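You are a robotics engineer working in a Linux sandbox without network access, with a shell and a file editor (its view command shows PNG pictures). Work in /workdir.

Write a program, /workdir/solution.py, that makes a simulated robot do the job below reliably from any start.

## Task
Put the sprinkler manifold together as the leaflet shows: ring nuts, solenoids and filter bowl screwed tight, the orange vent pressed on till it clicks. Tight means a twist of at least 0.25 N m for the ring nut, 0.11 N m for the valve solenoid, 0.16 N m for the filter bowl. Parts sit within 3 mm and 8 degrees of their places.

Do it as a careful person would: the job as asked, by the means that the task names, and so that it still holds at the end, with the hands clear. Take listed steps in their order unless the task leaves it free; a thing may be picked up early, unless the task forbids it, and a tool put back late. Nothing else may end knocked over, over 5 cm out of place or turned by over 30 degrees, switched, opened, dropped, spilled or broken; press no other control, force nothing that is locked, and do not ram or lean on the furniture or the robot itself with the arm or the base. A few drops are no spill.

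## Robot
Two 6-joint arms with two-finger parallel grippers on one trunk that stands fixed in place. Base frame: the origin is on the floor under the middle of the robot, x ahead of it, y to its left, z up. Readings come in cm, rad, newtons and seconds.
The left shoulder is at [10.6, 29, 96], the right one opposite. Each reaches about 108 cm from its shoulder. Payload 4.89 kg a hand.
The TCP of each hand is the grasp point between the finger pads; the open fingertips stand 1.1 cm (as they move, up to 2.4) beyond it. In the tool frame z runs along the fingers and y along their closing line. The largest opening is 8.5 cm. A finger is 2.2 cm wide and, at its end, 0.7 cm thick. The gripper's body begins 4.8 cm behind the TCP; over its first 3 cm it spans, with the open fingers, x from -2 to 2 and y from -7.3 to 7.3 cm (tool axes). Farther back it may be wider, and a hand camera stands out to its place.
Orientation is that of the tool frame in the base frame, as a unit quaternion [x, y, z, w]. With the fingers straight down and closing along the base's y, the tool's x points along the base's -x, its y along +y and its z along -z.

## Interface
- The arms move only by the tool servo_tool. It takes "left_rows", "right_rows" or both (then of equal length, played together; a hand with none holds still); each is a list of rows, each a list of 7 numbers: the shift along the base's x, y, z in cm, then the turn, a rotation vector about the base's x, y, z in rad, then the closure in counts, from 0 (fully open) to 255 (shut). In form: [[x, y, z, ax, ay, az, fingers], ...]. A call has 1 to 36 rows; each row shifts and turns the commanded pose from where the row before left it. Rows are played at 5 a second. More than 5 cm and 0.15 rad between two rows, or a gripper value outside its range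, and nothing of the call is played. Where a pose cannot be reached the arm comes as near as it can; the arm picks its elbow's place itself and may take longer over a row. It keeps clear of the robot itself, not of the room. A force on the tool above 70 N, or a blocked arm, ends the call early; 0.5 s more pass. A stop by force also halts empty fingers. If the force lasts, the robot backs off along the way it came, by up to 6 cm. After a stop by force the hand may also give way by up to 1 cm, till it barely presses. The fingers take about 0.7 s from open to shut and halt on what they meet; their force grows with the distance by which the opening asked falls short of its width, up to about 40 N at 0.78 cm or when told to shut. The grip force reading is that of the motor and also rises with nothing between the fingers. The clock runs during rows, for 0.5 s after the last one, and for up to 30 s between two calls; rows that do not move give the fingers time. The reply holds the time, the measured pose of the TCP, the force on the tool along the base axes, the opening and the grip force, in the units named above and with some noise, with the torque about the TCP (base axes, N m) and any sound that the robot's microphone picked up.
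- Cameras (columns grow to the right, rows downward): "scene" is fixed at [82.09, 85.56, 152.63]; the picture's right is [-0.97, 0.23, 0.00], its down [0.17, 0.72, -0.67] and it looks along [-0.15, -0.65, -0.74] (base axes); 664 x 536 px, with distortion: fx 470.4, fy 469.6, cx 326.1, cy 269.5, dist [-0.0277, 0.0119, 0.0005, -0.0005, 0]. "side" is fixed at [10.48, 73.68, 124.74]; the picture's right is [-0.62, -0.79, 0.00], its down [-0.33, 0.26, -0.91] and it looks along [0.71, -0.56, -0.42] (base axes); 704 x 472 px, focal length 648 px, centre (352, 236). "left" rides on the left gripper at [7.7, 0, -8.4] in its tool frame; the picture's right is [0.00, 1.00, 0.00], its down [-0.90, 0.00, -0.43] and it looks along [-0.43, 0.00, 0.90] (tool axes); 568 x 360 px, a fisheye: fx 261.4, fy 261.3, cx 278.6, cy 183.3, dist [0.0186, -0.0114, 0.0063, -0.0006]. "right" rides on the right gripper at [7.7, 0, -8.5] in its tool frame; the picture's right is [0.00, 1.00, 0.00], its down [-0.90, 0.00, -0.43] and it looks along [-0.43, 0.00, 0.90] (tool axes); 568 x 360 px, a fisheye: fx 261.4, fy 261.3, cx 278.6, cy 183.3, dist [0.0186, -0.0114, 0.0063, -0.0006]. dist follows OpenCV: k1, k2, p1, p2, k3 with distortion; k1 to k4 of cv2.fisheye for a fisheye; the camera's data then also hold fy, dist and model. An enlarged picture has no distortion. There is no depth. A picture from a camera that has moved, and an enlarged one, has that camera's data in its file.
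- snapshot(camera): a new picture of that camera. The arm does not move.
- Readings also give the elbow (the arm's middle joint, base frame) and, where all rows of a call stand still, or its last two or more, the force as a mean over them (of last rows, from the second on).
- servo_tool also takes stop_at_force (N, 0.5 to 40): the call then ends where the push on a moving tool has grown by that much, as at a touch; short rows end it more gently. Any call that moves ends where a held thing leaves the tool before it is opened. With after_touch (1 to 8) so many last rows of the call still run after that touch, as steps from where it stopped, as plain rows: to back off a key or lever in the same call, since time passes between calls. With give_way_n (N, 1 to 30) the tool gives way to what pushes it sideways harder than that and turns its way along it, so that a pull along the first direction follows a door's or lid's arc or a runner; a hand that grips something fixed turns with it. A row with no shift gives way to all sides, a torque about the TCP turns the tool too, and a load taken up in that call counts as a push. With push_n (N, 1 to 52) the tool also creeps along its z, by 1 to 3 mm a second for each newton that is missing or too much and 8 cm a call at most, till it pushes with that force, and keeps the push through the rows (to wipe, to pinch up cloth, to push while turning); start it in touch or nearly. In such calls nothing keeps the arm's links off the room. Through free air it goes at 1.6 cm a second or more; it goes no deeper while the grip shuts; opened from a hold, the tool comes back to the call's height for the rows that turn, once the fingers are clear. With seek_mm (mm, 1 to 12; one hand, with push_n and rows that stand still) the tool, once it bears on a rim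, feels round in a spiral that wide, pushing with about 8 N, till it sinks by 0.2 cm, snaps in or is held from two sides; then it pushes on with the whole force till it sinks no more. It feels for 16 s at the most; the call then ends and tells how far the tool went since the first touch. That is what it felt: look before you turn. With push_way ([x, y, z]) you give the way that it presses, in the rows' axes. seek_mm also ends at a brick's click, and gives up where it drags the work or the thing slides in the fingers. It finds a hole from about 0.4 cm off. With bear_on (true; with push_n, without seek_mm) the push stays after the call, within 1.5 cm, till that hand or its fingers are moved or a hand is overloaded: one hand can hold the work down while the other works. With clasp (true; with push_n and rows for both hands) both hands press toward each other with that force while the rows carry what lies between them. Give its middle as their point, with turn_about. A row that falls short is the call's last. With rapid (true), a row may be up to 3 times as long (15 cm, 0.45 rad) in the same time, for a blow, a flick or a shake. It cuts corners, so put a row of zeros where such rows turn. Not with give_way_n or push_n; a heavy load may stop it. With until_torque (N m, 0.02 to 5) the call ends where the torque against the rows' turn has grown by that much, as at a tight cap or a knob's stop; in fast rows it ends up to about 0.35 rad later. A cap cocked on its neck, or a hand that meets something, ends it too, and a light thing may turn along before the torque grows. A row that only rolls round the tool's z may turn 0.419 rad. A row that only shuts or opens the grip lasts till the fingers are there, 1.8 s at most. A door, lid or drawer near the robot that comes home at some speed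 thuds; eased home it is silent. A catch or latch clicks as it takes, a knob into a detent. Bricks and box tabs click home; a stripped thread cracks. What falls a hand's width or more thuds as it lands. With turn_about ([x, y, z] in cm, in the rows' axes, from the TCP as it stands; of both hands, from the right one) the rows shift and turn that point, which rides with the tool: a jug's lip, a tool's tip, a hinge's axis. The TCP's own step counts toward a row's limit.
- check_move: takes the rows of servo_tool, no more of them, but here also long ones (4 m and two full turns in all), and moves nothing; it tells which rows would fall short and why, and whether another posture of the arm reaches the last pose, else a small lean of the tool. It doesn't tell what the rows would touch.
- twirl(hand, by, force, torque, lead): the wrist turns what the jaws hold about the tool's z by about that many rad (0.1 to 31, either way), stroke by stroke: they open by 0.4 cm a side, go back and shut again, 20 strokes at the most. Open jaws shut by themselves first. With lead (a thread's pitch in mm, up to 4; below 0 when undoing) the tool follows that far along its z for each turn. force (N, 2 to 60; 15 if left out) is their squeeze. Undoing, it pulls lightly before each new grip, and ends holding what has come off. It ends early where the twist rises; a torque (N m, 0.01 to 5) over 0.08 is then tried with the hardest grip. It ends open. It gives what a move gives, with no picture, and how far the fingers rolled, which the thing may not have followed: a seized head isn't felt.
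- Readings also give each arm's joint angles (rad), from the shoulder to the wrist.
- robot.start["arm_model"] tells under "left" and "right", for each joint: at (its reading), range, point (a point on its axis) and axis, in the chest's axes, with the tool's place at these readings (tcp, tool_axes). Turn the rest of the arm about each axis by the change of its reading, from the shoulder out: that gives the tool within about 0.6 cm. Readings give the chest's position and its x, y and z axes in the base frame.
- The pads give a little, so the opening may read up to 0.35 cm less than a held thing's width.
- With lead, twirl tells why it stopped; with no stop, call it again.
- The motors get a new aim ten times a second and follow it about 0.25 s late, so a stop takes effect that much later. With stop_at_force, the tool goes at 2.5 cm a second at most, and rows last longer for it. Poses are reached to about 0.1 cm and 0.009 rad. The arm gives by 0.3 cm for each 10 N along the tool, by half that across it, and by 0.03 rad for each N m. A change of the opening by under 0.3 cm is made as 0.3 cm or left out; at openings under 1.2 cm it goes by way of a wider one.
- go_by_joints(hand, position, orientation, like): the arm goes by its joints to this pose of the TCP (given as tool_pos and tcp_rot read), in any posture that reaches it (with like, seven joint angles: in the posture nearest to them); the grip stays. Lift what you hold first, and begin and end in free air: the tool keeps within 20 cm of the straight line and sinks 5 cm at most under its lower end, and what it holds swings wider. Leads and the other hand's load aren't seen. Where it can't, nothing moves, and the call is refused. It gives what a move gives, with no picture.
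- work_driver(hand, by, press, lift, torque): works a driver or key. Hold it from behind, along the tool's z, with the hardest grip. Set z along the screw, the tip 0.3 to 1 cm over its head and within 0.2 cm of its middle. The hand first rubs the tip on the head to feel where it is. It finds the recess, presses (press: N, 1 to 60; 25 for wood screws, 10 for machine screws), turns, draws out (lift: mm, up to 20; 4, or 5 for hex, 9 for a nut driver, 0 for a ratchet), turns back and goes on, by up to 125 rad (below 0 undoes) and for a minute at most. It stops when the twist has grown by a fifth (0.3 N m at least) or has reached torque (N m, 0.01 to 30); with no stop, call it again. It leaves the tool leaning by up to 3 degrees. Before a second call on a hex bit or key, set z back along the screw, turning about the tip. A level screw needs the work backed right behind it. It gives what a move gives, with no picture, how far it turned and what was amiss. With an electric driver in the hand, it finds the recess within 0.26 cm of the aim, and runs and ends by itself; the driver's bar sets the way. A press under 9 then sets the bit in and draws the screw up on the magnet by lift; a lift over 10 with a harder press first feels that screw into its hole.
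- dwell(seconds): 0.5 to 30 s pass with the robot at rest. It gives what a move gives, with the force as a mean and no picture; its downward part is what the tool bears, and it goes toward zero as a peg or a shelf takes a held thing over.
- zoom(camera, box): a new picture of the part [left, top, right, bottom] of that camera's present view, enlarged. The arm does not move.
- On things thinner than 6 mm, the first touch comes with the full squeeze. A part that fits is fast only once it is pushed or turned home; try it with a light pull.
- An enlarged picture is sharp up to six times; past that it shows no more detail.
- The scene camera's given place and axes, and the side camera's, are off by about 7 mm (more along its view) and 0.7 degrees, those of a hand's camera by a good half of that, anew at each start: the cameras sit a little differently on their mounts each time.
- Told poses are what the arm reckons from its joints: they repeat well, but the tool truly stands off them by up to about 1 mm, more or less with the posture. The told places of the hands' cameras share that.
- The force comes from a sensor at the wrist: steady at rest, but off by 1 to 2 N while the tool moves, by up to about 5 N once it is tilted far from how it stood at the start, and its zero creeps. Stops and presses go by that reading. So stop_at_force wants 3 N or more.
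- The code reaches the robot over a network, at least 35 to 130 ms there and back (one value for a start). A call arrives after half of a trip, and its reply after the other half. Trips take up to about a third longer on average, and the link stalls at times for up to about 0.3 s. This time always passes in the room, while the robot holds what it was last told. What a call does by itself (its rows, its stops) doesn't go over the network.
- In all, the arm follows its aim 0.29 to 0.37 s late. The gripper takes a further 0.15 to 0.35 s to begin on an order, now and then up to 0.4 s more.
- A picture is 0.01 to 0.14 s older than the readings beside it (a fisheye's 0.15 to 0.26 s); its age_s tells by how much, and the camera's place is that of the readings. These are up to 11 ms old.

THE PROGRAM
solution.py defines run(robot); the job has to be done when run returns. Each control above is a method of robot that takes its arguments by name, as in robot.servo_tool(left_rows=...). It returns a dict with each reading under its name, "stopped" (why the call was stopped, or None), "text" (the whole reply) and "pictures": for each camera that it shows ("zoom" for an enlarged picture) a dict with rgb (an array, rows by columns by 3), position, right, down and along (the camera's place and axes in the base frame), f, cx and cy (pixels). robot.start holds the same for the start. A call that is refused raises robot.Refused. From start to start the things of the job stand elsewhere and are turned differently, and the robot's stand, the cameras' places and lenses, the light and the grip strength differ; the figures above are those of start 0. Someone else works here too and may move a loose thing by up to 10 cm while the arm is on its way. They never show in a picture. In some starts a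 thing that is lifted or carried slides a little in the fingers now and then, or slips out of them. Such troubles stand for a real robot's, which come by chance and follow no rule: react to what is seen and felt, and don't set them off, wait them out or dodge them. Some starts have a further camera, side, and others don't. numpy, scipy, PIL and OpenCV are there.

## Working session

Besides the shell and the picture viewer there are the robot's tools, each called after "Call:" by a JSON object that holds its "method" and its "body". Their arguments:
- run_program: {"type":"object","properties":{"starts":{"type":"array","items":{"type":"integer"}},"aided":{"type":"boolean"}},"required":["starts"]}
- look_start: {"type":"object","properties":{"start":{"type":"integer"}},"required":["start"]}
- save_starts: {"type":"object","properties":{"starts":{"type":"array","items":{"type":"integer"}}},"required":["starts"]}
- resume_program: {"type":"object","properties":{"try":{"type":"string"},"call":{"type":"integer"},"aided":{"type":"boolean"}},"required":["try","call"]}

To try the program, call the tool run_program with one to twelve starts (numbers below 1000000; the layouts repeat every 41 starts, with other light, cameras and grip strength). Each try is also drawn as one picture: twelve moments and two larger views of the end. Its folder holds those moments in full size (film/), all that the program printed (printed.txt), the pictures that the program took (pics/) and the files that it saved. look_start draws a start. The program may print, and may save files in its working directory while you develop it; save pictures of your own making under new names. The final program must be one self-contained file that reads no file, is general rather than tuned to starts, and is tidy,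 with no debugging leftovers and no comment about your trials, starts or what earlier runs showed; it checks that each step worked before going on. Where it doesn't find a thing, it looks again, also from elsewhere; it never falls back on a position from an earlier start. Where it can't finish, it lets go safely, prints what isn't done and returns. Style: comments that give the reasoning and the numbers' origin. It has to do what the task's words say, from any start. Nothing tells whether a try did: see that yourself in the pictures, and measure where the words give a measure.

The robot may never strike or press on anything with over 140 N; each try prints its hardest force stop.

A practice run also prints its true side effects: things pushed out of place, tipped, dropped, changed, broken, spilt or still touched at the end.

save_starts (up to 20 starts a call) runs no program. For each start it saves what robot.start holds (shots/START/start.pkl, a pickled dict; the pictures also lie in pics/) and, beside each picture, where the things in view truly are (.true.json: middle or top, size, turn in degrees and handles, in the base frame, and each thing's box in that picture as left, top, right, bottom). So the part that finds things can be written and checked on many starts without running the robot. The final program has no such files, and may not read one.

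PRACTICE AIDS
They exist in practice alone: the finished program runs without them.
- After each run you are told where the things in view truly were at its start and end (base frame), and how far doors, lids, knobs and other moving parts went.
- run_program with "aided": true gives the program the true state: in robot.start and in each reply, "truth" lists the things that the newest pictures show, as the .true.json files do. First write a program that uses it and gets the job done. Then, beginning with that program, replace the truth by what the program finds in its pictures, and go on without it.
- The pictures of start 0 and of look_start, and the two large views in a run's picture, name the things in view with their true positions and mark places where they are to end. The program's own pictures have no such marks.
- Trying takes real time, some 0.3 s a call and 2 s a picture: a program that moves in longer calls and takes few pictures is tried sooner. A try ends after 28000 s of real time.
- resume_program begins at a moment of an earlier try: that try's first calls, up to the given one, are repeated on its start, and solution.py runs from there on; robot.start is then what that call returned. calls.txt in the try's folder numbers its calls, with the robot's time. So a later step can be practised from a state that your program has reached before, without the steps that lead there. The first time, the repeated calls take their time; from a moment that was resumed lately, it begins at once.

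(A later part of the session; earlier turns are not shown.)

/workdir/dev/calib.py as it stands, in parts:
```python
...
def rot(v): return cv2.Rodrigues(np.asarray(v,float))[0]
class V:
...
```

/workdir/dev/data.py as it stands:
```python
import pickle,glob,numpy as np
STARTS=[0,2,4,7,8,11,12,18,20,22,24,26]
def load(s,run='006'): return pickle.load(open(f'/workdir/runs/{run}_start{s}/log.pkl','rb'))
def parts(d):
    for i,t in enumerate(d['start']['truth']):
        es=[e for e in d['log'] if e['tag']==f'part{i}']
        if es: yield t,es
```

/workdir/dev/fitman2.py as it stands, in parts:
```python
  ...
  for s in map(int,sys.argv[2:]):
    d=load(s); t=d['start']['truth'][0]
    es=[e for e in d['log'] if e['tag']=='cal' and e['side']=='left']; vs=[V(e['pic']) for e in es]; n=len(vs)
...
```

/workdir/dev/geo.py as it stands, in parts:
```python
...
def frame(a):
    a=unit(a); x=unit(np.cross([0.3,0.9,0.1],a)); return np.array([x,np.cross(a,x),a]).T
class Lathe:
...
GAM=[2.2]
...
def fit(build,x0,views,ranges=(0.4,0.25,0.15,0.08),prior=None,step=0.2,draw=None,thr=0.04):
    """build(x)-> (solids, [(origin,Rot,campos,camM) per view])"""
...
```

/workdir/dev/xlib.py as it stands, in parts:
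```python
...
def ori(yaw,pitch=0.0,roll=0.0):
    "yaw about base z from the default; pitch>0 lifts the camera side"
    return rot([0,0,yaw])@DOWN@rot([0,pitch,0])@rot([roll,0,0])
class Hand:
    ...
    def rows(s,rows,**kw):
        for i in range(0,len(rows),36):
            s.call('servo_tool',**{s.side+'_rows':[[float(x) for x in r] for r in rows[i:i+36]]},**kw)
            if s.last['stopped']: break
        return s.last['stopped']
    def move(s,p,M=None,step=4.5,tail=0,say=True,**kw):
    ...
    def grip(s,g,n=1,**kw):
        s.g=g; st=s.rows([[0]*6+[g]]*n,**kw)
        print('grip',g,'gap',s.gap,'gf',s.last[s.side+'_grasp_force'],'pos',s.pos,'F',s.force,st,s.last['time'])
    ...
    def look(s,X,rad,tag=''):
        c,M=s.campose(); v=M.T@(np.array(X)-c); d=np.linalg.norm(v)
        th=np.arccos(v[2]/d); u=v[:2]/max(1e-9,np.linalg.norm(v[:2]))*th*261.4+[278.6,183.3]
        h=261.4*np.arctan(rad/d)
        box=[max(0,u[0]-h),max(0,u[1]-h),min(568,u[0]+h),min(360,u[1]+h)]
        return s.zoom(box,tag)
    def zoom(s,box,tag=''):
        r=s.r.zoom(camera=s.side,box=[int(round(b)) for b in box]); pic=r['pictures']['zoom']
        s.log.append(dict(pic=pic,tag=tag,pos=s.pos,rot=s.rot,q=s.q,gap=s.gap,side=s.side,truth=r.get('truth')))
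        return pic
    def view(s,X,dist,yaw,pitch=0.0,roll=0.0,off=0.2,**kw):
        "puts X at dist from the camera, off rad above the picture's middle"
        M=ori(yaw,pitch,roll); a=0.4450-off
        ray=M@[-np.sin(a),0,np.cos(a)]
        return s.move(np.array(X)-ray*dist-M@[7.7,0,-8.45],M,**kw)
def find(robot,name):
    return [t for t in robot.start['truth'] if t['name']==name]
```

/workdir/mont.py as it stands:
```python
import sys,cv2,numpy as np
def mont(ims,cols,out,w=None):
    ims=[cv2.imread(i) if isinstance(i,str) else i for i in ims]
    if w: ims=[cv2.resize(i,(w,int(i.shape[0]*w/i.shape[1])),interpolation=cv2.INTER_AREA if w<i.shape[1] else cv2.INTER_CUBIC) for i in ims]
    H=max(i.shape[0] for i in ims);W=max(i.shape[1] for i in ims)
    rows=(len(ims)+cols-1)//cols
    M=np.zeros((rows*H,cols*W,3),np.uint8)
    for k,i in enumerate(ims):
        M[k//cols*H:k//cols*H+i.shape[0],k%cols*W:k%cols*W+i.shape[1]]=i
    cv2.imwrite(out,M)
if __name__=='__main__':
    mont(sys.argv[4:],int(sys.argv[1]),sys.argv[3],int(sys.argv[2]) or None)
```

View /workdir/tmp/m.png

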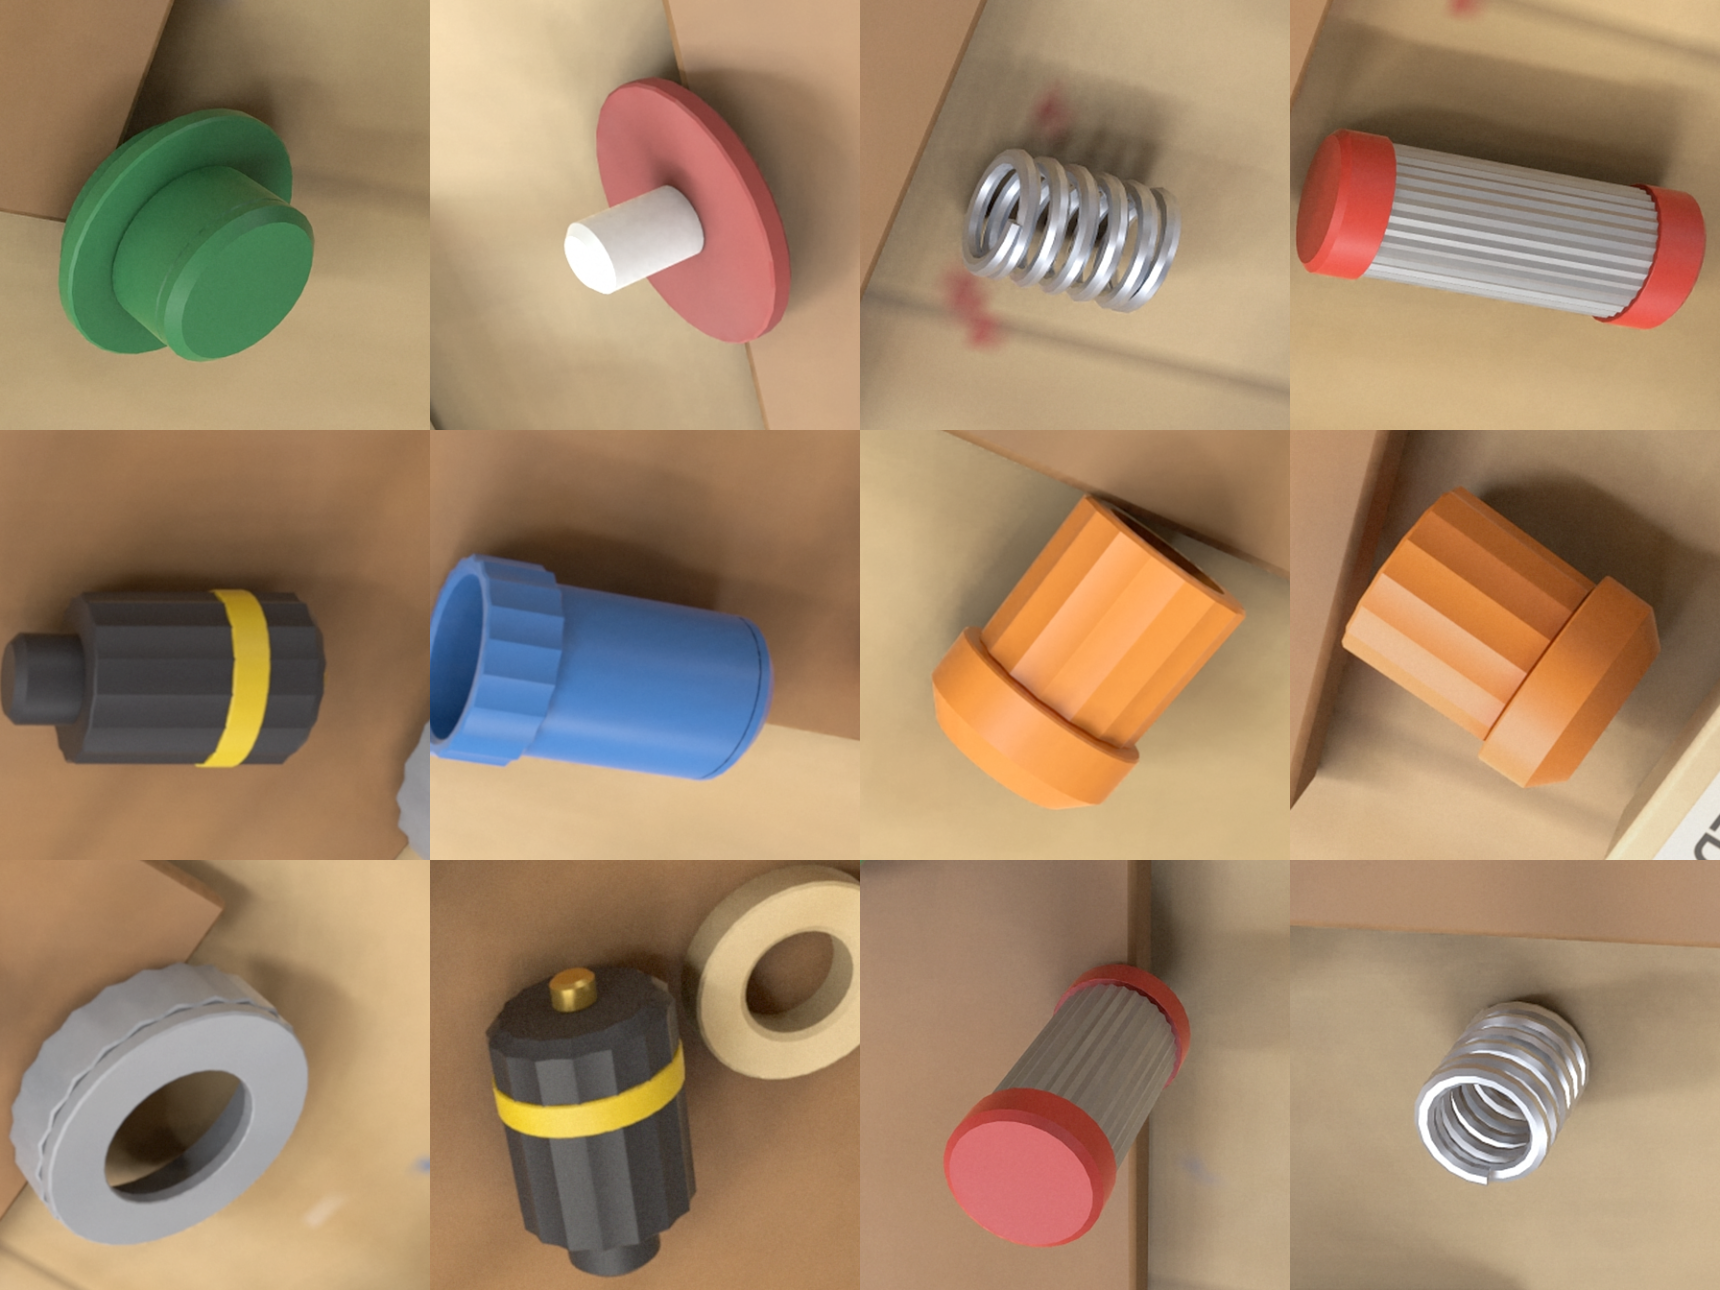

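```bash
cd /workdir; python3 - <<'EOF'
import sys; sys.path.insert(0,'dev')
from data import *
from mont import mont
import cv2
ims=[];sur=[]
for s in STARTS:
    d=load(s)
    sv=[e for e in d['log'] if e['tag']=='survey']
    if s in (4,8,26): sur+=[e['pic']['rgb'][...,::-1].copy() for e in sv]
    o=[]
    for e in d['log']:
        if e['tag'] in('survey',) :
            im=e['pic']['rgb'].astype(float).reshape(-1,3); l=np.log(im+4); u=l[:,0]-l[:,1]; v=l[:,2]-l[:,1]
            H,a,b=np.histogram2d(u,v,bins=[np.arange(0.05,0.6,0.01),np.arange(-0.8,-0.12,0.01)]); H=cv2.GaussianBlur(H,(0,0),1.5); i,j=np.unravel_index(H.argmax(),H.shape)
            m=(abs(u-a[i])<0.03)&(abs(v-b[j])<0.04)
            o.append(f"{e['side'][0]} u{a[i]:.2f} v{b[j]:.2f} G{np.median(im[m,1]):.0f}")
    print(s,' | '.join(o))
mont(sur,3,'tmp/m.png',480)
EOF
```

```text
0 l u0.17 v-0.30 G143 | l u0.17 v-0.30 G152 | r u0.11 v-0.25 G180
2 l u0.18 v-0.37 G139 | l u0.18 v-0.37 G163 | r u0.20 v-0.35 G181
4 l u0.12 v-0.32 G187 | l u0.12 v-0.32 G192 | r u0.18 v-0.36 G156
7 l u0.14 v-0.29 G191 | l u0.14 v-0.30 G189 | r u0.13 v-0.29 G171
8 l u0.19 v-0.34 G144 | l u0.19 v-0.34 G170 | r u0.16 v-0.34 G180
11 l u0.20 v-0.38 G158 | l u0.20 v-0.39 G163 | r u0.21 v-0.41 G180
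12 l u0.22 v-0.36 G150 | l u0.22 v-0.37 G152 | r u0.19 v-0.33 G197
18 l u0.16 v-0.30 G180 | l u0.16 v-0.30 G182 | r u0.17 v-0.30 G198
20 l u0.24 v-0.40 G165 | l u0.24 v-0.41 G148 | r u0.23 v-0.39 G188
22 l u0.23 v-0.41 G139 | l u0.23 v-0.42 G143 | r u0.17 v-0.37 G176
24 l u0.14 v-0.30 G167 | l u0.14 v-0.30 G172 | r u0.16 v-0.30 G191
26 l u0.20 v-0.43 G136 | l u0.21 v-0.44 G143 | r u0.18 v-0.43 G154
```

View /workdir/tmp/m.png

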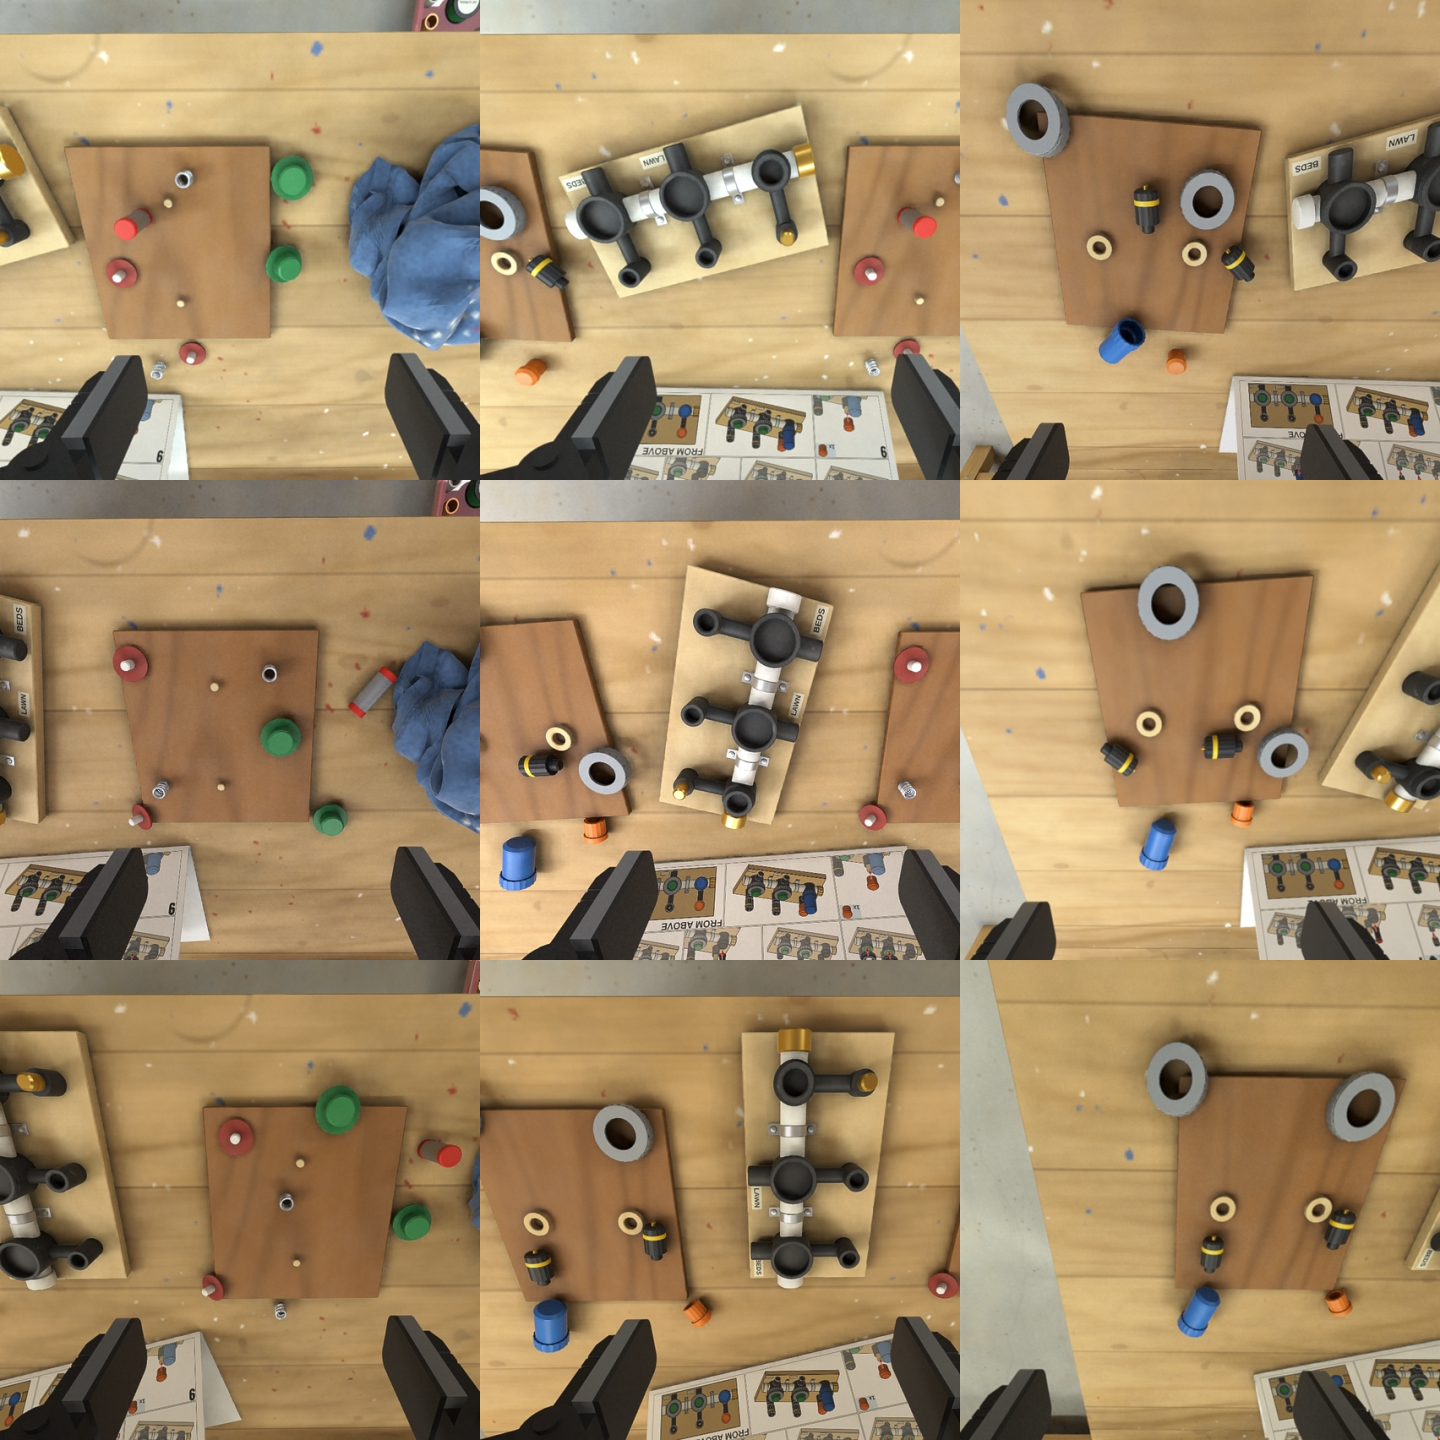

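```bash
cd /workdir; cat > dev/fitparts.py <<'EOF'
import sys; sys.path.insert(0,'/workdir'); from geo import *; from data import *; from mont import mont
import geo; geo.GAM[0]=1.3
np.set_printoptions(precision=3,suppress=True,linewidth=200)
D={
'valve diaphragm':(2.0,dict(t=.3,s=.45,c=.1,h=2.0),lambda t,s,c,h:[(0,0),(1.85,0),(1.85,t),(s,t),(s,h-c),(s-c,h),(0,h)]),
'valve bonnet':(2.8,dict(p=1.9,a=.7,b=1.1,r=1.5,c=.2,h=2.8),lambda p,a,b,r,c,h:[(0,0),(p,0),(p,a),(2.35,a),(2.35,b),(r,b),(r,h-c),(r-c,h),(0,h)]),
'ring nut':(1.8,dict(r=2.85,i=1.6,t=.4,h=1.8,k=2.45),lambda r,i,t,h,k:[(k,0),(r,0),(r,h),(i,h),(i,h-t),(k,h-t)]),
'valve solenoid':(4.8,dict(s=.7,c=.1,a=1.,y0=3.3,y1=3.7,b=4.4,n=.28,h=4.8,r=1.27),lambda s,c,a,y0,y1,b,n,h,r:[(0,0),(s-c,0),(s,c),(s,a),(r,a),(r,y0),(r,y1),(r,b),(n,b),(n,h),(0,h)]),
'filter bowl':(6.7,dict(a=1.6,r=1.9,b=6.3,c=1.5,h=6.7,i=1.75,R=2.12),lambda a,r,b,c,h,i,R:[(i,0),(R,0),(R,a),(r,a),(r,b),(c,h),(0,h),(0,6),(i,6)]),
'air vent':(3.2,dict(r=1.25,a=2.2,b=2.8,c=1.0,h=3.2,i=.8),lambda r,a,b,c,h,i:[(i,0),(r,0),(r,a),(1.45,a),(1.45,b),(c,h),(0,h),(0,2),(i,2)]),
'filter screen':(5.8,dict(a=.6,m=.98,b=5.1,r=1.05,c=.15,h=5.8,R=1.1),lambda a,m,b,r,c,h,R:[(0,0),(R,0),(R,a),(m,a),(m,b),(r,b),(r,h-c),(r-c,h),(0,h)]),
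'bonnet spring':(2.2,dict(r=.8,i=.6,h=2.2),lambda r,i,h:[(i,0),(r,0),(r,h),(i,h)])}
def run(name,starts):
    H,par,prof=D[name]; K=list(par); out=[];dr=[]
    for s in starts:
        d=load(s)
        for t,es in parts(d):
            if t['name']!=name: continue
            vs=[V(e['pic']) for e in es]; C=np.array(t['centre'])
            def mk(F0):
                def build(x):
                    F=rot(F0@np.r_[x[3:5],0])@F0; p=dict(zip(K,x[8:])) if len(x)>8 else par
                    return [Lathe(prof(**p))],[(x[:3]+sg*x[5:8]-F[:,2]*H/2,F,v.p0,v.M0) for v,sg in zip(vs,(1,-1))]
                return build
            # centre from the blob of strong colour difference
            best=None; tl=np.radians(t['tilt'])
            x0=np.r_[C,np.zeros(5)]
            for az in ([0] if tl==0 else np.radians(t['yaw']+np.array([0,90,180,270])) if tl>1.2 else np.arange(6)*np.pi/3):
                F0=frame([np.sin(tl)*np.cos(az),np.sin(tl)*np.sin(az),np.cos(tl)])
                x,q,m=fit(mk(F0),x0,vs,(.7,.5,.4,.3,.2,.15,.1),[.5]*3+[.5 if tl else .02]*2+[.2]*3,step=0.25)
                if best is None or q>best[0]: best=q,x,F0,az
            q,x,F0,az=best; d2=[]
            x,q2,m=fit(mk(F0),np.r_[x,list(par.values())],vs,(.25,.2,.15,.1,.06,.04),[.5]*3+[.5]*2+[.15]*3+[.1]*len(K),step=0.12,draw=d2)
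            a=mk(F0)(x)[1][0][1][:,2]
            if '-v' in sys.argv: print(s,t['tilt'],t['yaw'],'az',np.degrees(np.arctan2(a[1],a[0])).round(),'tilt',np.degrees(np.arccos(a[2])).round(),round(q,2),round(q2,2),x[8:])
            out.append((q2,x[8:],d2[0],tl))
    out.sort(key=lambda o:-o[0]); good=out[:max(2,len(out)*2//3)]; X=np.array([o[1] for o in good])
    print(name,len(out),[round(float(o[0]),2) for o in good],{k:(round(float(a),3),round(float(b),2)) for k,a,b in zip(K,np.median(X,0),X.std(0))})
    return [good[0][2],max(good,key=lambda o:o[3]+o[0])[2]]
ims=[]
for n in D: ims+=run(n,[0,2,7,8,11,12] if n not in('air vent','filter screen') else [0,8,11,12,26])
mont([i[60:508,60:508] for i in ims],6,'tmp/m.png',300)
EOF
time python3 dev/fitparts.py
```

```text
valve diaphragm 12 [0.97, 0.97, 0.96, 0.96, 0.95, 0.95, 0.95, 0.94] {'t': (0.015, 0.12), 's': (0.495, 0.0), 'c': (0.144, 0.0), 'h': (1.653, 0.11)}
valve bonnet 12 [0.97, 0.96, 0.94, 0.94, 0.94, 0.94, 0.93, 0.93] {'p': (1.9, 0.02), 'a': (0.729, 0.05), 'b': (1.031, 0.03), 'r': (1.498, 0.01), 'c': (0.201, 0.0), 'h': (2.839, 0.02)}
ring nut 12 [0.85, 0.83, 0.83, 0.83, 0.82, 0.82, 0.81, 0.8] {'r': (2.79, 0.01), 'i': (1.618, 0.0), 't': (0.315, 0.02), 'h': (1.883, 0.05), 'k': (2.651, 0.06)}
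valve solenoid 12 [0.85, 0.79, 0.78, 0.68, 0.67, 0.62, 0.55, 0.54] {'s': (0.705, 0.03), 'c': (0.12, 0.05), 'a': (1.043, 0.06), 'y0': (3.167, 0.11), 'y1': (3.665, 0.04), 'b': (4.383, 0.03), 'n': (0.261, 0.06), 'h': (4.806, 0.04), 'r': (1.302, 0.03)}
filter bowl 6 [0.9, 0.83, 0.81, 0.8] {'a': (1.578, 0.02), 'r': (1.872, 0.01), 'b': (6.312, 0.01), 'c': (1.458, 0.01), 'h': (6.715, 0.01), 'i': (1.763, 0.01), 'R': (2.162, 0.01)}
air vent 4 [0.89, 0.79] {'r': (1.268, 0.04), 'a': (2.142, 0.02), 'b': (2.789, 0.01), 'c': (1.039, 0.02), 'h': (3.183, 0.02), 'i': (0.804, 0.0)}
filter screen 5 [0.98, 0.97, 0.79] {'a': (0.724, 0.03), 'm': (1.02, 0.03), 'b': (4.94, 0.08), 'r': (1.096, 0.05), 'c': (0.123, 0.0), 'h': (5.737, 0.09), 'R': (1.105, 0.01)}
bonnet spring 12 [0.88, 0.84, 0.83, 0.83, 0.83, 0.81, 0.81, 0.8] {'r': (0.795, 0.01), 'i': (0.614, 0.05), 'h': (2.096, 0.04)}
real	0m32.599s
user	0m32.927s
sys	0m0.440s
```

View /workdir/tmp/m.png

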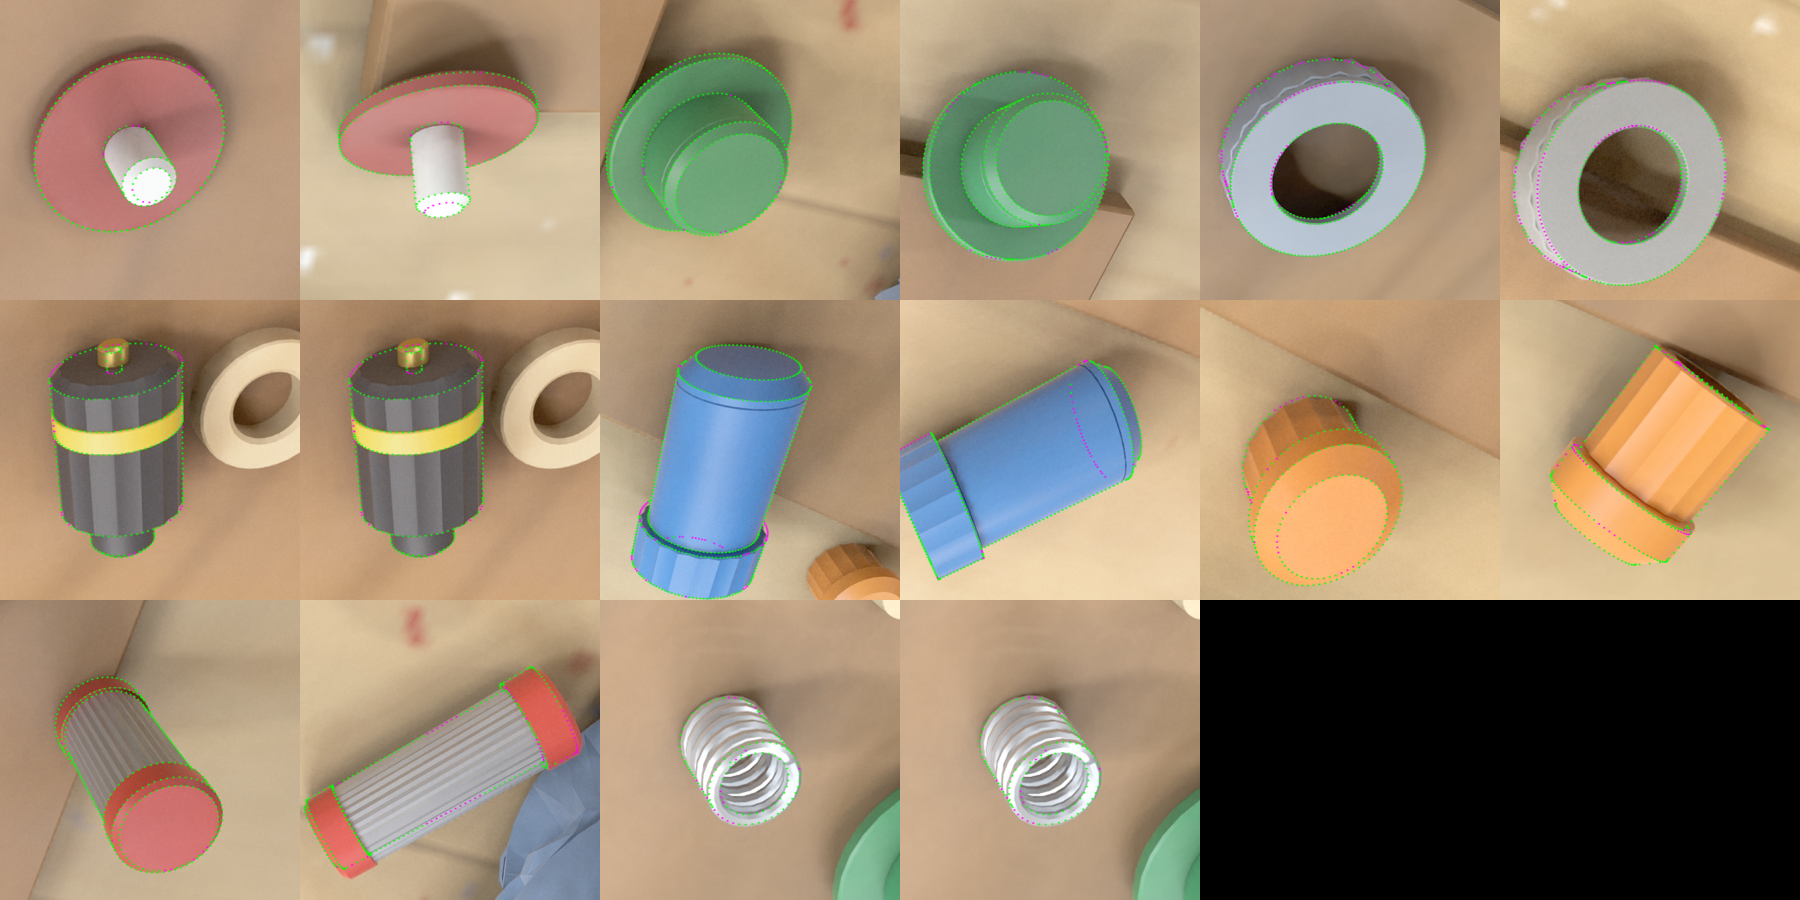

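```bash
cd /workdir
cat > dev/x3.py <<'EOF'
import sys
def run(robot):
    sys.stdout=open('log.txt','w')
    L=Hand(robot,'left');Rr=Hand(robot,'right')
    C=np.array(find(robot,'sprinkler manifold')[0]['centre'])
    side=[]
    def sidezoom(X,r,cam='side'):
        p=robot.start['pictures'][cam]; v=np.array([p['right'],p['down'],p['along']])@(np.array(X)-p['position'])
        u=v[:2]/v[2]*p['f']+[p['cx'],p['cy']]; h=r/v[2]*p['f']
        side.append(dict(pic=robot.zoom(camera=cam,box=[int(u[0]-h),int(u[1]-h),int(u[0]+h),int(u[1]+h)])['pictures']['zoom'],pos=L.pos,rot=L.rot,gap=L.gap))
    if abs(C[0]-76.1)<0.2:
        L.move([63,32,79],ori(0),tail=1)
        for k in range(3): L.rows([[0]*7]*2); print('still',L.pos,L.last['left_tcp_rot'],L.force)
        for k in range(4): L.rows([[0.05,0,0,0,0,0,0]]+[[0]*7]); print('x+.05',L.pos,L.last['left_tcp_rot'])
        for k in range(4): L.rows([[-0.05,0,0,0,0,0,0]]+[[0]*7]); print('x-.05',L.pos,L.last['left_tcp_rot'])
        for k in range(4): L.rows([[0,0.5*(-1)**k,0,0,0,0,0]]+[[0]*7]); print('y+-.5',L.pos,L.last['left_tcp_rot'])
        for g in (0,50,100,140,170,200,220,255):
            L.move([63,32,77.2],ori(0),say=False); L.grip(g,3)
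            L.rows([[0,0,-0.15,0,0,0,g]]*20,stop_at_force=3); print('  touch',L.pos,L.force,L.last['stopped'],L.last['time'])
            L.rows([[0]*6+[g]]*2); print('  rest',L.pos,L.force,L.gap)
        print(L.last['text'])
        L.move([63,32,80],ori(0)); 
        for g in (0,130,255):
            L.grip(g,3); L.zoom([150,150,410,360],'fingers')
        for g,yaw in ((0,-0.67),(130,-0.67),(230,-0.67),(0,0.9)):
            L.g=g; L.move([62,33,88],ori(yaw,-0.42 if yaw<0 else 0,0),tail=3); sidezoom([62,33,96],14)
    az=np.arctan2(*(C-L.P[0])[1::-1]); L.g=0
    L.move([68,30,100],ori(0))
    for yaw,pitch,roll,d in [(az,-0.1,0,30),(az+1.4,0,0,29),(az+1.4,-0.55,0,27),(az,-0.6,0,27),(az-1.4,-0.55,0,27),(az-1.4,0,0,29)]:
        if not L.view(C,d,yaw,pitch,roll,tail=3): L.look(C,15,'cal')
    pickle.dump(dict(start={k:v for k,v in robot.start.items() if k!='pictures'},log=L.log+Rr.log,side=side),open('log.pkl','wb'))
    sys.stdout.flush()
EOF
cat dev/xlib.py dev/x3.py > solution.py
```

```text
(no output)
```

Call:
{"method": "run_program", "body": {"starts": [0,4], "aided": true}}

```text
start 0: the program ran to its end; ended at 108 s after 76 calls; force stops 0; side effects: none; picture: runs/007_start0/film.png
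truly, at the start (base frame, cm): sprinkler manifold middle [76.1, 17.9, 77.5], turned -91.0 degrees; valve diaphragm middle [79.9, 38.9, 76.2], turned 171.0 degrees; bonnet spring middle [78.1, 59.8, 74.8], turned 179.0 degrees; valve bonnet middle [69.9, 53.6, 76.2], turned 18.0 degrees; valve diaphragm middle [94.7, 41.5, 76.2], turned -52.0 degrees; bonnet spring middle [97.0, 46.5, 75.1], turned -147.0 degrees; valve bonnet middle [83.6, 51.7, 76.6], turned 16.0 degrees; filter screen middle [87.4, 57.4, 78.1], turned -55.0 degrees; ring nut middle [76.0, -10.9, 76.1], turned 27.0 degrees; valve solenoid middle [87.2, -11.5, 76.5], turned 1.0 degrees; ring nut middle [76.6, -20.7, 76.1], turned 82.0 degrees; valve solenoid middle [85.2, -0.5, 76.5], turned 85.0 degrees; filter bowl middle [91.0, -16.2, 78.5], turned -89.0 degrees; air vent middle [93.7, -8.3, 76.8], turned 97.0 degrees; parts board middle [83.0, 46.5, 75.0], turned -90.0 degrees; parts board middle [82.6, -10.8, 75.0], turned -89.0 degrees
truly, at the end (base frame, cm): sprinkler manifold middle [76.1, 17.9, 77.5], turned -91.0 degrees; valve diaphragm middle [79.9, 38.9, 76.2], turned 171.0 degrees; bonnet spring middle [78.1, 59.8, 74.8], turned 179.0 degrees; valve bonnet middle [69.9, 53.6, 76.2], turned 18.0 degrees; valve diaphragm middle [94.7, 41.5, 76.2], turned -52.0 degrees; bonnet spring middle [97.0, 46.5, 75.1], turned -147.0 degrees; valve bonnet middle [83.6, 51.7, 76.6], turned 16.0 degrees; filter screen middle [87.4, 57.4, 78.1], turned -55.0 degrees; ring nut middle [76.0, -10.9, 76.1], turned 27.0 degrees; valve solenoid middle [87.2, -11.5, 76.5], turned 1.0 degrees; ring nut middle [76.6, -20.7, 76.1], turned 82.0 degrees; valve solenoid middle [85.2, -0.5, 76.5], turned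 85.0 degrees; filter bowl middle [91.0, -16.2, 78.5], turned -89.0 degrees; air vent middle [93.7, -8.3, 76.8], turned 97.0 degrees; parts board middle [82.6, -10.8, 75.0], turned -89.0 degrees; parts board middle [83.0, 46.5, 75.0], turned -90.0 degrees
truly, parts that move: spares carton back bottom flap turns from 90 (shut) to 0 (open) degrees: 0 at the start, 0 to 0 on the way, 0 at the end

start 4: the program ran to its end; ended at 19 s after 13 calls; force stops 0; side effects: none; picture: runs/007_start4/film.png
truly, at the start (base frame, cm): sprinkler manifold middle [77.8, 14.0, 77.5], turned -76.0 degrees; valve diaphragm middle [85.3, 34.2, 76.2], turned -173.0 degrees; bonnet spring middle [74.2, 43.3, 76.3], turned 77.0 degrees; valve bonnet middle [74.4, 54.9, 75.4], turned -126.0 degrees; valve diaphragm middle [98.0, 41.4, 75.0], turned 101.0 degrees; bonnet spring middle [100.2, 36.5, 75.1], turned 155.0 degrees; valve bonnet middle [84.2, 54.3, 76.0], turned -103.0 degrees; filter screen middle [78.5, 37.8, 78.1], turned -122.0 degrees; ring nut middle [77.8, -8.9, 76.1], turned -82.0 degrees; valve solenoid middle [84.7, -4.8, 76.5], turned 69.0 degrees; ring nut middle [70.9, -25.6, 75.7], turned 126.0 degrees; valve solenoid middle [78.6, -15.4, 76.5], turned 24.0 degrees; filter bowl middle [96.0, -19.9, 76.6], turned 35.0 degrees; air vent middle [100.0, -12.1, 75.6], turned -175.0 degrees; parts board middle [82.7, -15.6, 75.0], turned -94.0 degrees; parts board middle [83.0, 41.5, 75.0], turned -90.0 degrees
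truly, at the end (base frame, cm): sprinkler manifold middle [77.8, 14.0, 77.5], turned -76.0 degrees; valve diaphragm middle [85.3, 34.2, 76.2], turned -173.0 degrees; bonnet spring middle [74.2, 43.3, 76.3], turned 77.0 degrees; valve bonnet middle [74.4, 54.9, 75.4], turned -126.0 degrees; valve diaphragm middle [98.0, 41.4, 75.0], turned 101.0 degrees; bonnet spring middle [100.2, 36.5, 75.1], turned 155.0 degrees; valve bonnet middle [84.2, 54.3, 76.0], turned -103.0 degrees; filter screen middle [78.5, 37.8, 78.1], turned -122.0 degrees; ring nut middle [77.8, -8.9, 76.1], turned -82.0 degrees; valve solenoid middle [84.7, -4.8, 76.5], turned 69.0 degrees; ring nut middle [70.9, -25.6, 75.7], turned 126.0 degrees; valve solenoid middle [78.6, -15.4, 76.5], turned 24.0 degrees; filter bowl middle [96.0, -19.9, 76.6], turned 35.0 degrees; air vent middle [100.0, -12.1, 75.6], turned -175.0 degrees; parts board middle [83.0, 41.5, 75.0], turned -90.0 degrees; parts board middle [82.7, -15.6, 75.0], turned -94.0 degrees
```

```bash
cd /workdir; head -42 runs/007_start0/log.txt | cut -c1-200; sed -i "s/d=load(s);/d=load(s,'007');/" dev/fitman2.py; python3 dev/fitman2.py 1.3 0 4; python3 - <<'EOF'
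import sys; sys.path.insert(0,'dev')
from data import *
from mont import mont
d=load(0,'007')
ims=[e['pic']['rgb'][...,::-1] for e in d['side']]+[e['pic']['rgb'][...,::-1] for e in d['log'] if e['tag']=='fingers']
mont([(255*(i/255.)**0.6).astype('uint8') for i in ims],4,'tmp/m.png',450)
EOF
```

```text
move left 8 err [ 0.   -0.07  0.04] [0. 0. 0.] pos [63.   31.93 79.04] F [-0.1 -0.5  0.4] None 2.5
still [62.99 31.93 79.03] [0.0, 1.0, 0.0, 0.0] [0.  0.  0.4]
still [62.99 31.93 79.03] [0.0, 1.0, 0.0, 0.0] [0.2 0.  0.2]
still [62.99 31.93 79.03] [0.0, 1.0, 0.0, 0.0] [ 0.  -0.2  0.3]
x+.05 [63.08 32.02 79.03] [0.0, 1.0, 0.0, 0.0]
x+.05 [63.08 32.01 79.04] [0.0, 1.0, 0.0, 0.0]
x+.05 [63.17 31.99 79.05] [0.0, 1.0, 0.0, 0.0]
x+.05 [63.18 32.   79.05] [0.0, 1.0, 0.0, 0.0]
x-.05 [63.18 32.   79.05] [0.0, 1.0, 0.0, 0.0]
x-.05 [63.09 32.01 79.05] [0.0, 1.0, 0.0, 0.0]
x-.05 [63.09 32.01 79.05] [0.0, 1.0, 0.0, 0.0]
x-.05 [62.98 32.04 79.06] [0.0, 1.0, 0.0, 0.0]
y+-.5 [63.01 32.52 79.05] [0.0, 1.0, 0.0, 0.0]
y+-.5 [63.   31.96 79.04] [0.0, 1.0, 0.0, 0.0]
y+-.5 [63.03 32.5  79.04] [0.0, 1.0, 0.0, 0.0]
y+-.5 [63.04 31.97 79.04] [0.0, 1.0, 0.0, 0.0]
grip 0 gap 8.52 gf 0.1 pos [62.93 32.01 77.21] F [ 0.2 -0.4  0.5] None 22.1
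  touch [62.96 32.01 75.08] [ 0.1 -0.7  0.4] stopped in row 17 (left hand): the force on the tool changed by as much as was asked; the commanded pose now lies on the row's line, as far along as the to
  rest [62.96 32.01 75.08] [ 0.1 -0.2  0.2] 8.52
grip 50 gap 6.84 gf 0.0 pos [63.05 31.97 77.15] F [ 0.2 -0.3 -0.8] None 30.0
  touch [62.99 31.98 75.65] [ 0.2 -0.1  0.4] stopped in row 13 (left hand): the force on the tool changed by as much as was asked; the commanded pose now lies on the row's line, as far along as the to
  rest [62.99 31.98 75.65] [ 0.1 -0.2  0.2] 6.84
grip 100 gap 5.25 gf 0.1 pos [63.01 32.06 77.2 ] F [ 0.1 -0.4 -0.3] None 37.0
  touch [63.01 32.05 76.03] [ 0.1 -0.4  0.6] stopped in row 10 (left hand): the force on the tool changed by as much as was asked; the commanded pose now lies on the row's line, as far along as the to
  rest [63.01 32.05 76.03] [ 0.  -0.4  0.6] 5.25
grip 140 gap 3.84 gf 0.1 pos [63.03 31.96 77.21] F [ 0.2 -0.1 -0.7] None 43.4
  touch [63.   31.96 76.26] [0.2 0.  0.8] stopped in row 8 (left hand): the force on the tool changed by as much as was asked; the commanded pose now lies on the row's line, as far along as the tool g
  rest [63.01 31.96 76.26] [-0.1  0.   0.1] 3.84
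grip 170 gap 2.85 gf 0.0 pos [63.01 32.06 77.19] F [-0.1 -0.1 -0.6] None 49.5
  touch [63.01 32.06 76.36] [0.1 0.  0.7] stopped in row 8 (left hand): the force on the tool changed by as much as was asked; the commanded pose now lies on the row's line, as far along as the tool g
  rest [63.01 32.06 76.36] [ 0.1 -0.4  0.2] 2.85
grip 200 gap 1.83 gf 0.0 pos [62.95 31.94 77.19] F [ 0.  -0.5 -0.1] None 55.5
  touch [62.97 31.94 76.39] [-0.2 -0.2  0. ] stopped in row 7 (left hand): the force on the tool changed by as much as was asked; the commanded pose now lies on the row's line, as far along as the too
  rest [62.97 31.94 76.39] [-0.1 -0.3  0. ] 1.83
grip 220 gap 1.11 gf 0.1 pos [63.04 32.01 77.16] F [-0.3 -0.3 -0.4] None 61.4
  touch [63.02 32.   76.4 ] [ 0.2 -0.2  0.2] stopped in row 8 (left hand): the force on the tool changed by as much as was asked; the commanded pose now lies on the row's line, as far along as the too
  rest [63.03 32.   76.4 ] [ 0.2 -0.1  0.2] 1.11
grip 255 gap 0.0 gf 29.0 pos [63.03 32.01 77.22] F [-0.4 -0.1 -0.5] None 67.3
  touch [63.03 32.   76.36] [ 0.2 -0.3  0.7] stopped in row 8 (left hand): the force on the tool changed by as much as was asked; the commanded pose now lies on the row's line, as far along as the too
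  rest [63.03 32.   76.36] [ 0.1 -0.3  0.5] 0.0
time: 70.6
left_tool_pos: [63.03, 32.0, 76.36]
0 [-0.    -0.234  0.021 -0.003  0.292 -0.143  0.464  0.    -0.008 -0.001] 0.52360153 0.02751195046890873
0 [ 0.008 -0.232 -0.018  0.003  0.145 -0.156  0.492  0.001 -0.002 -0.005] 0.58274996 0.0223191980517658
0 [ 0.017 -0.242  0.052  0.002  0.156 -0.154  0.489  0.    -0.003 -0.005] 0.65212375 0.017480209991158412
[[-0.001 -0.023 -0.001 -0.281 -0.225 -0.19 ]
 [-0.011  0.013  0.006 -0.363 -0.335 -0.201]
 [-0.003  0.016  0.014 -0.929 -0.464 -0.131]
 [ 0.    -0.018 -0.026 -0.18   0.33   1.064]
 [ 0.021  0.008 -0.016 -0.833 -0.863 -0.268]
 [-0.006  0.004  0.024 -0.088 -0.418 -0.199]]
4 [-0.03   0.189  0.03   0.015 -0.078  0.045 -0.177 -0.005  0.009  0.001] 0.5205122 0.027627907345640867
4 [-0.041  0.177 -0.005  0.009 -0.006  0.036 -0.16  -0.005  0.005  0.006] 0.57320946 0.023821043300535253
4 [-0.03   0.169  0.06   0.01   0.002  0.052 -0.154 -0.005  0.005  0.005] 0.62659985 0.01814477145529576
[[-0.006 -0.008 -0.003  0.422 -0.066 -0.105]
 [-0.016  0.006 -0.005 -0.169 -0.088 -0.413]
 [ 0.013  0.023 -0.017 -1.205  0.106 -0.396]
 [-0.007 -0.022 -0.025 -0.302  0.077  0.444]
 [ 0.016  0.015  0.013 -1.184 -0.174  0.292]
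 [-0.    -0.014  0.038 -0.095  0.12  -0.015]]
{'by': (7.5, 0.01), 'bz': (1.73, 0.01), 'xb': (9.0, 0.0), 'ys': (4.18, 0.0), 'yn': (4.19, 0.0), 'vr': (2.36, 0.0), 'vi': (2.02, 0.01), 'vf': (4.8, 0.01), 'fr': (1.99, 0.0), 'fs': (4.8, 0.01), 'fn': (1.69, 0.0), 'fz': (5.95, 0.0), 'fi': (1.14, 0.0), 'pr': (1.19, 0.0), 'pz': (5.76, 0.01), 'pi': (0.74, 0.01), 'qr': (1.19, 0.0), 'qz': (4.78, 0.0), 'nr': (0.75, 0.0), 'nz': (6.77, 0.0), 'tr': (1.31, 0.0), 'tz': (3.14, 0.0), 'orr': (1.09, 0.0), 'oy': (-7.11, 0.0), 'ar': (0.79, 0.0), 'cr': (1.58, 0.0), 'c0': (12.0, 0.0), 'c1': (13.39, 0.0), 'dr': (1.59, 0.0), 'd0': (-11.72, 0.0), 'd1': (-13.29, 0.0)}
```

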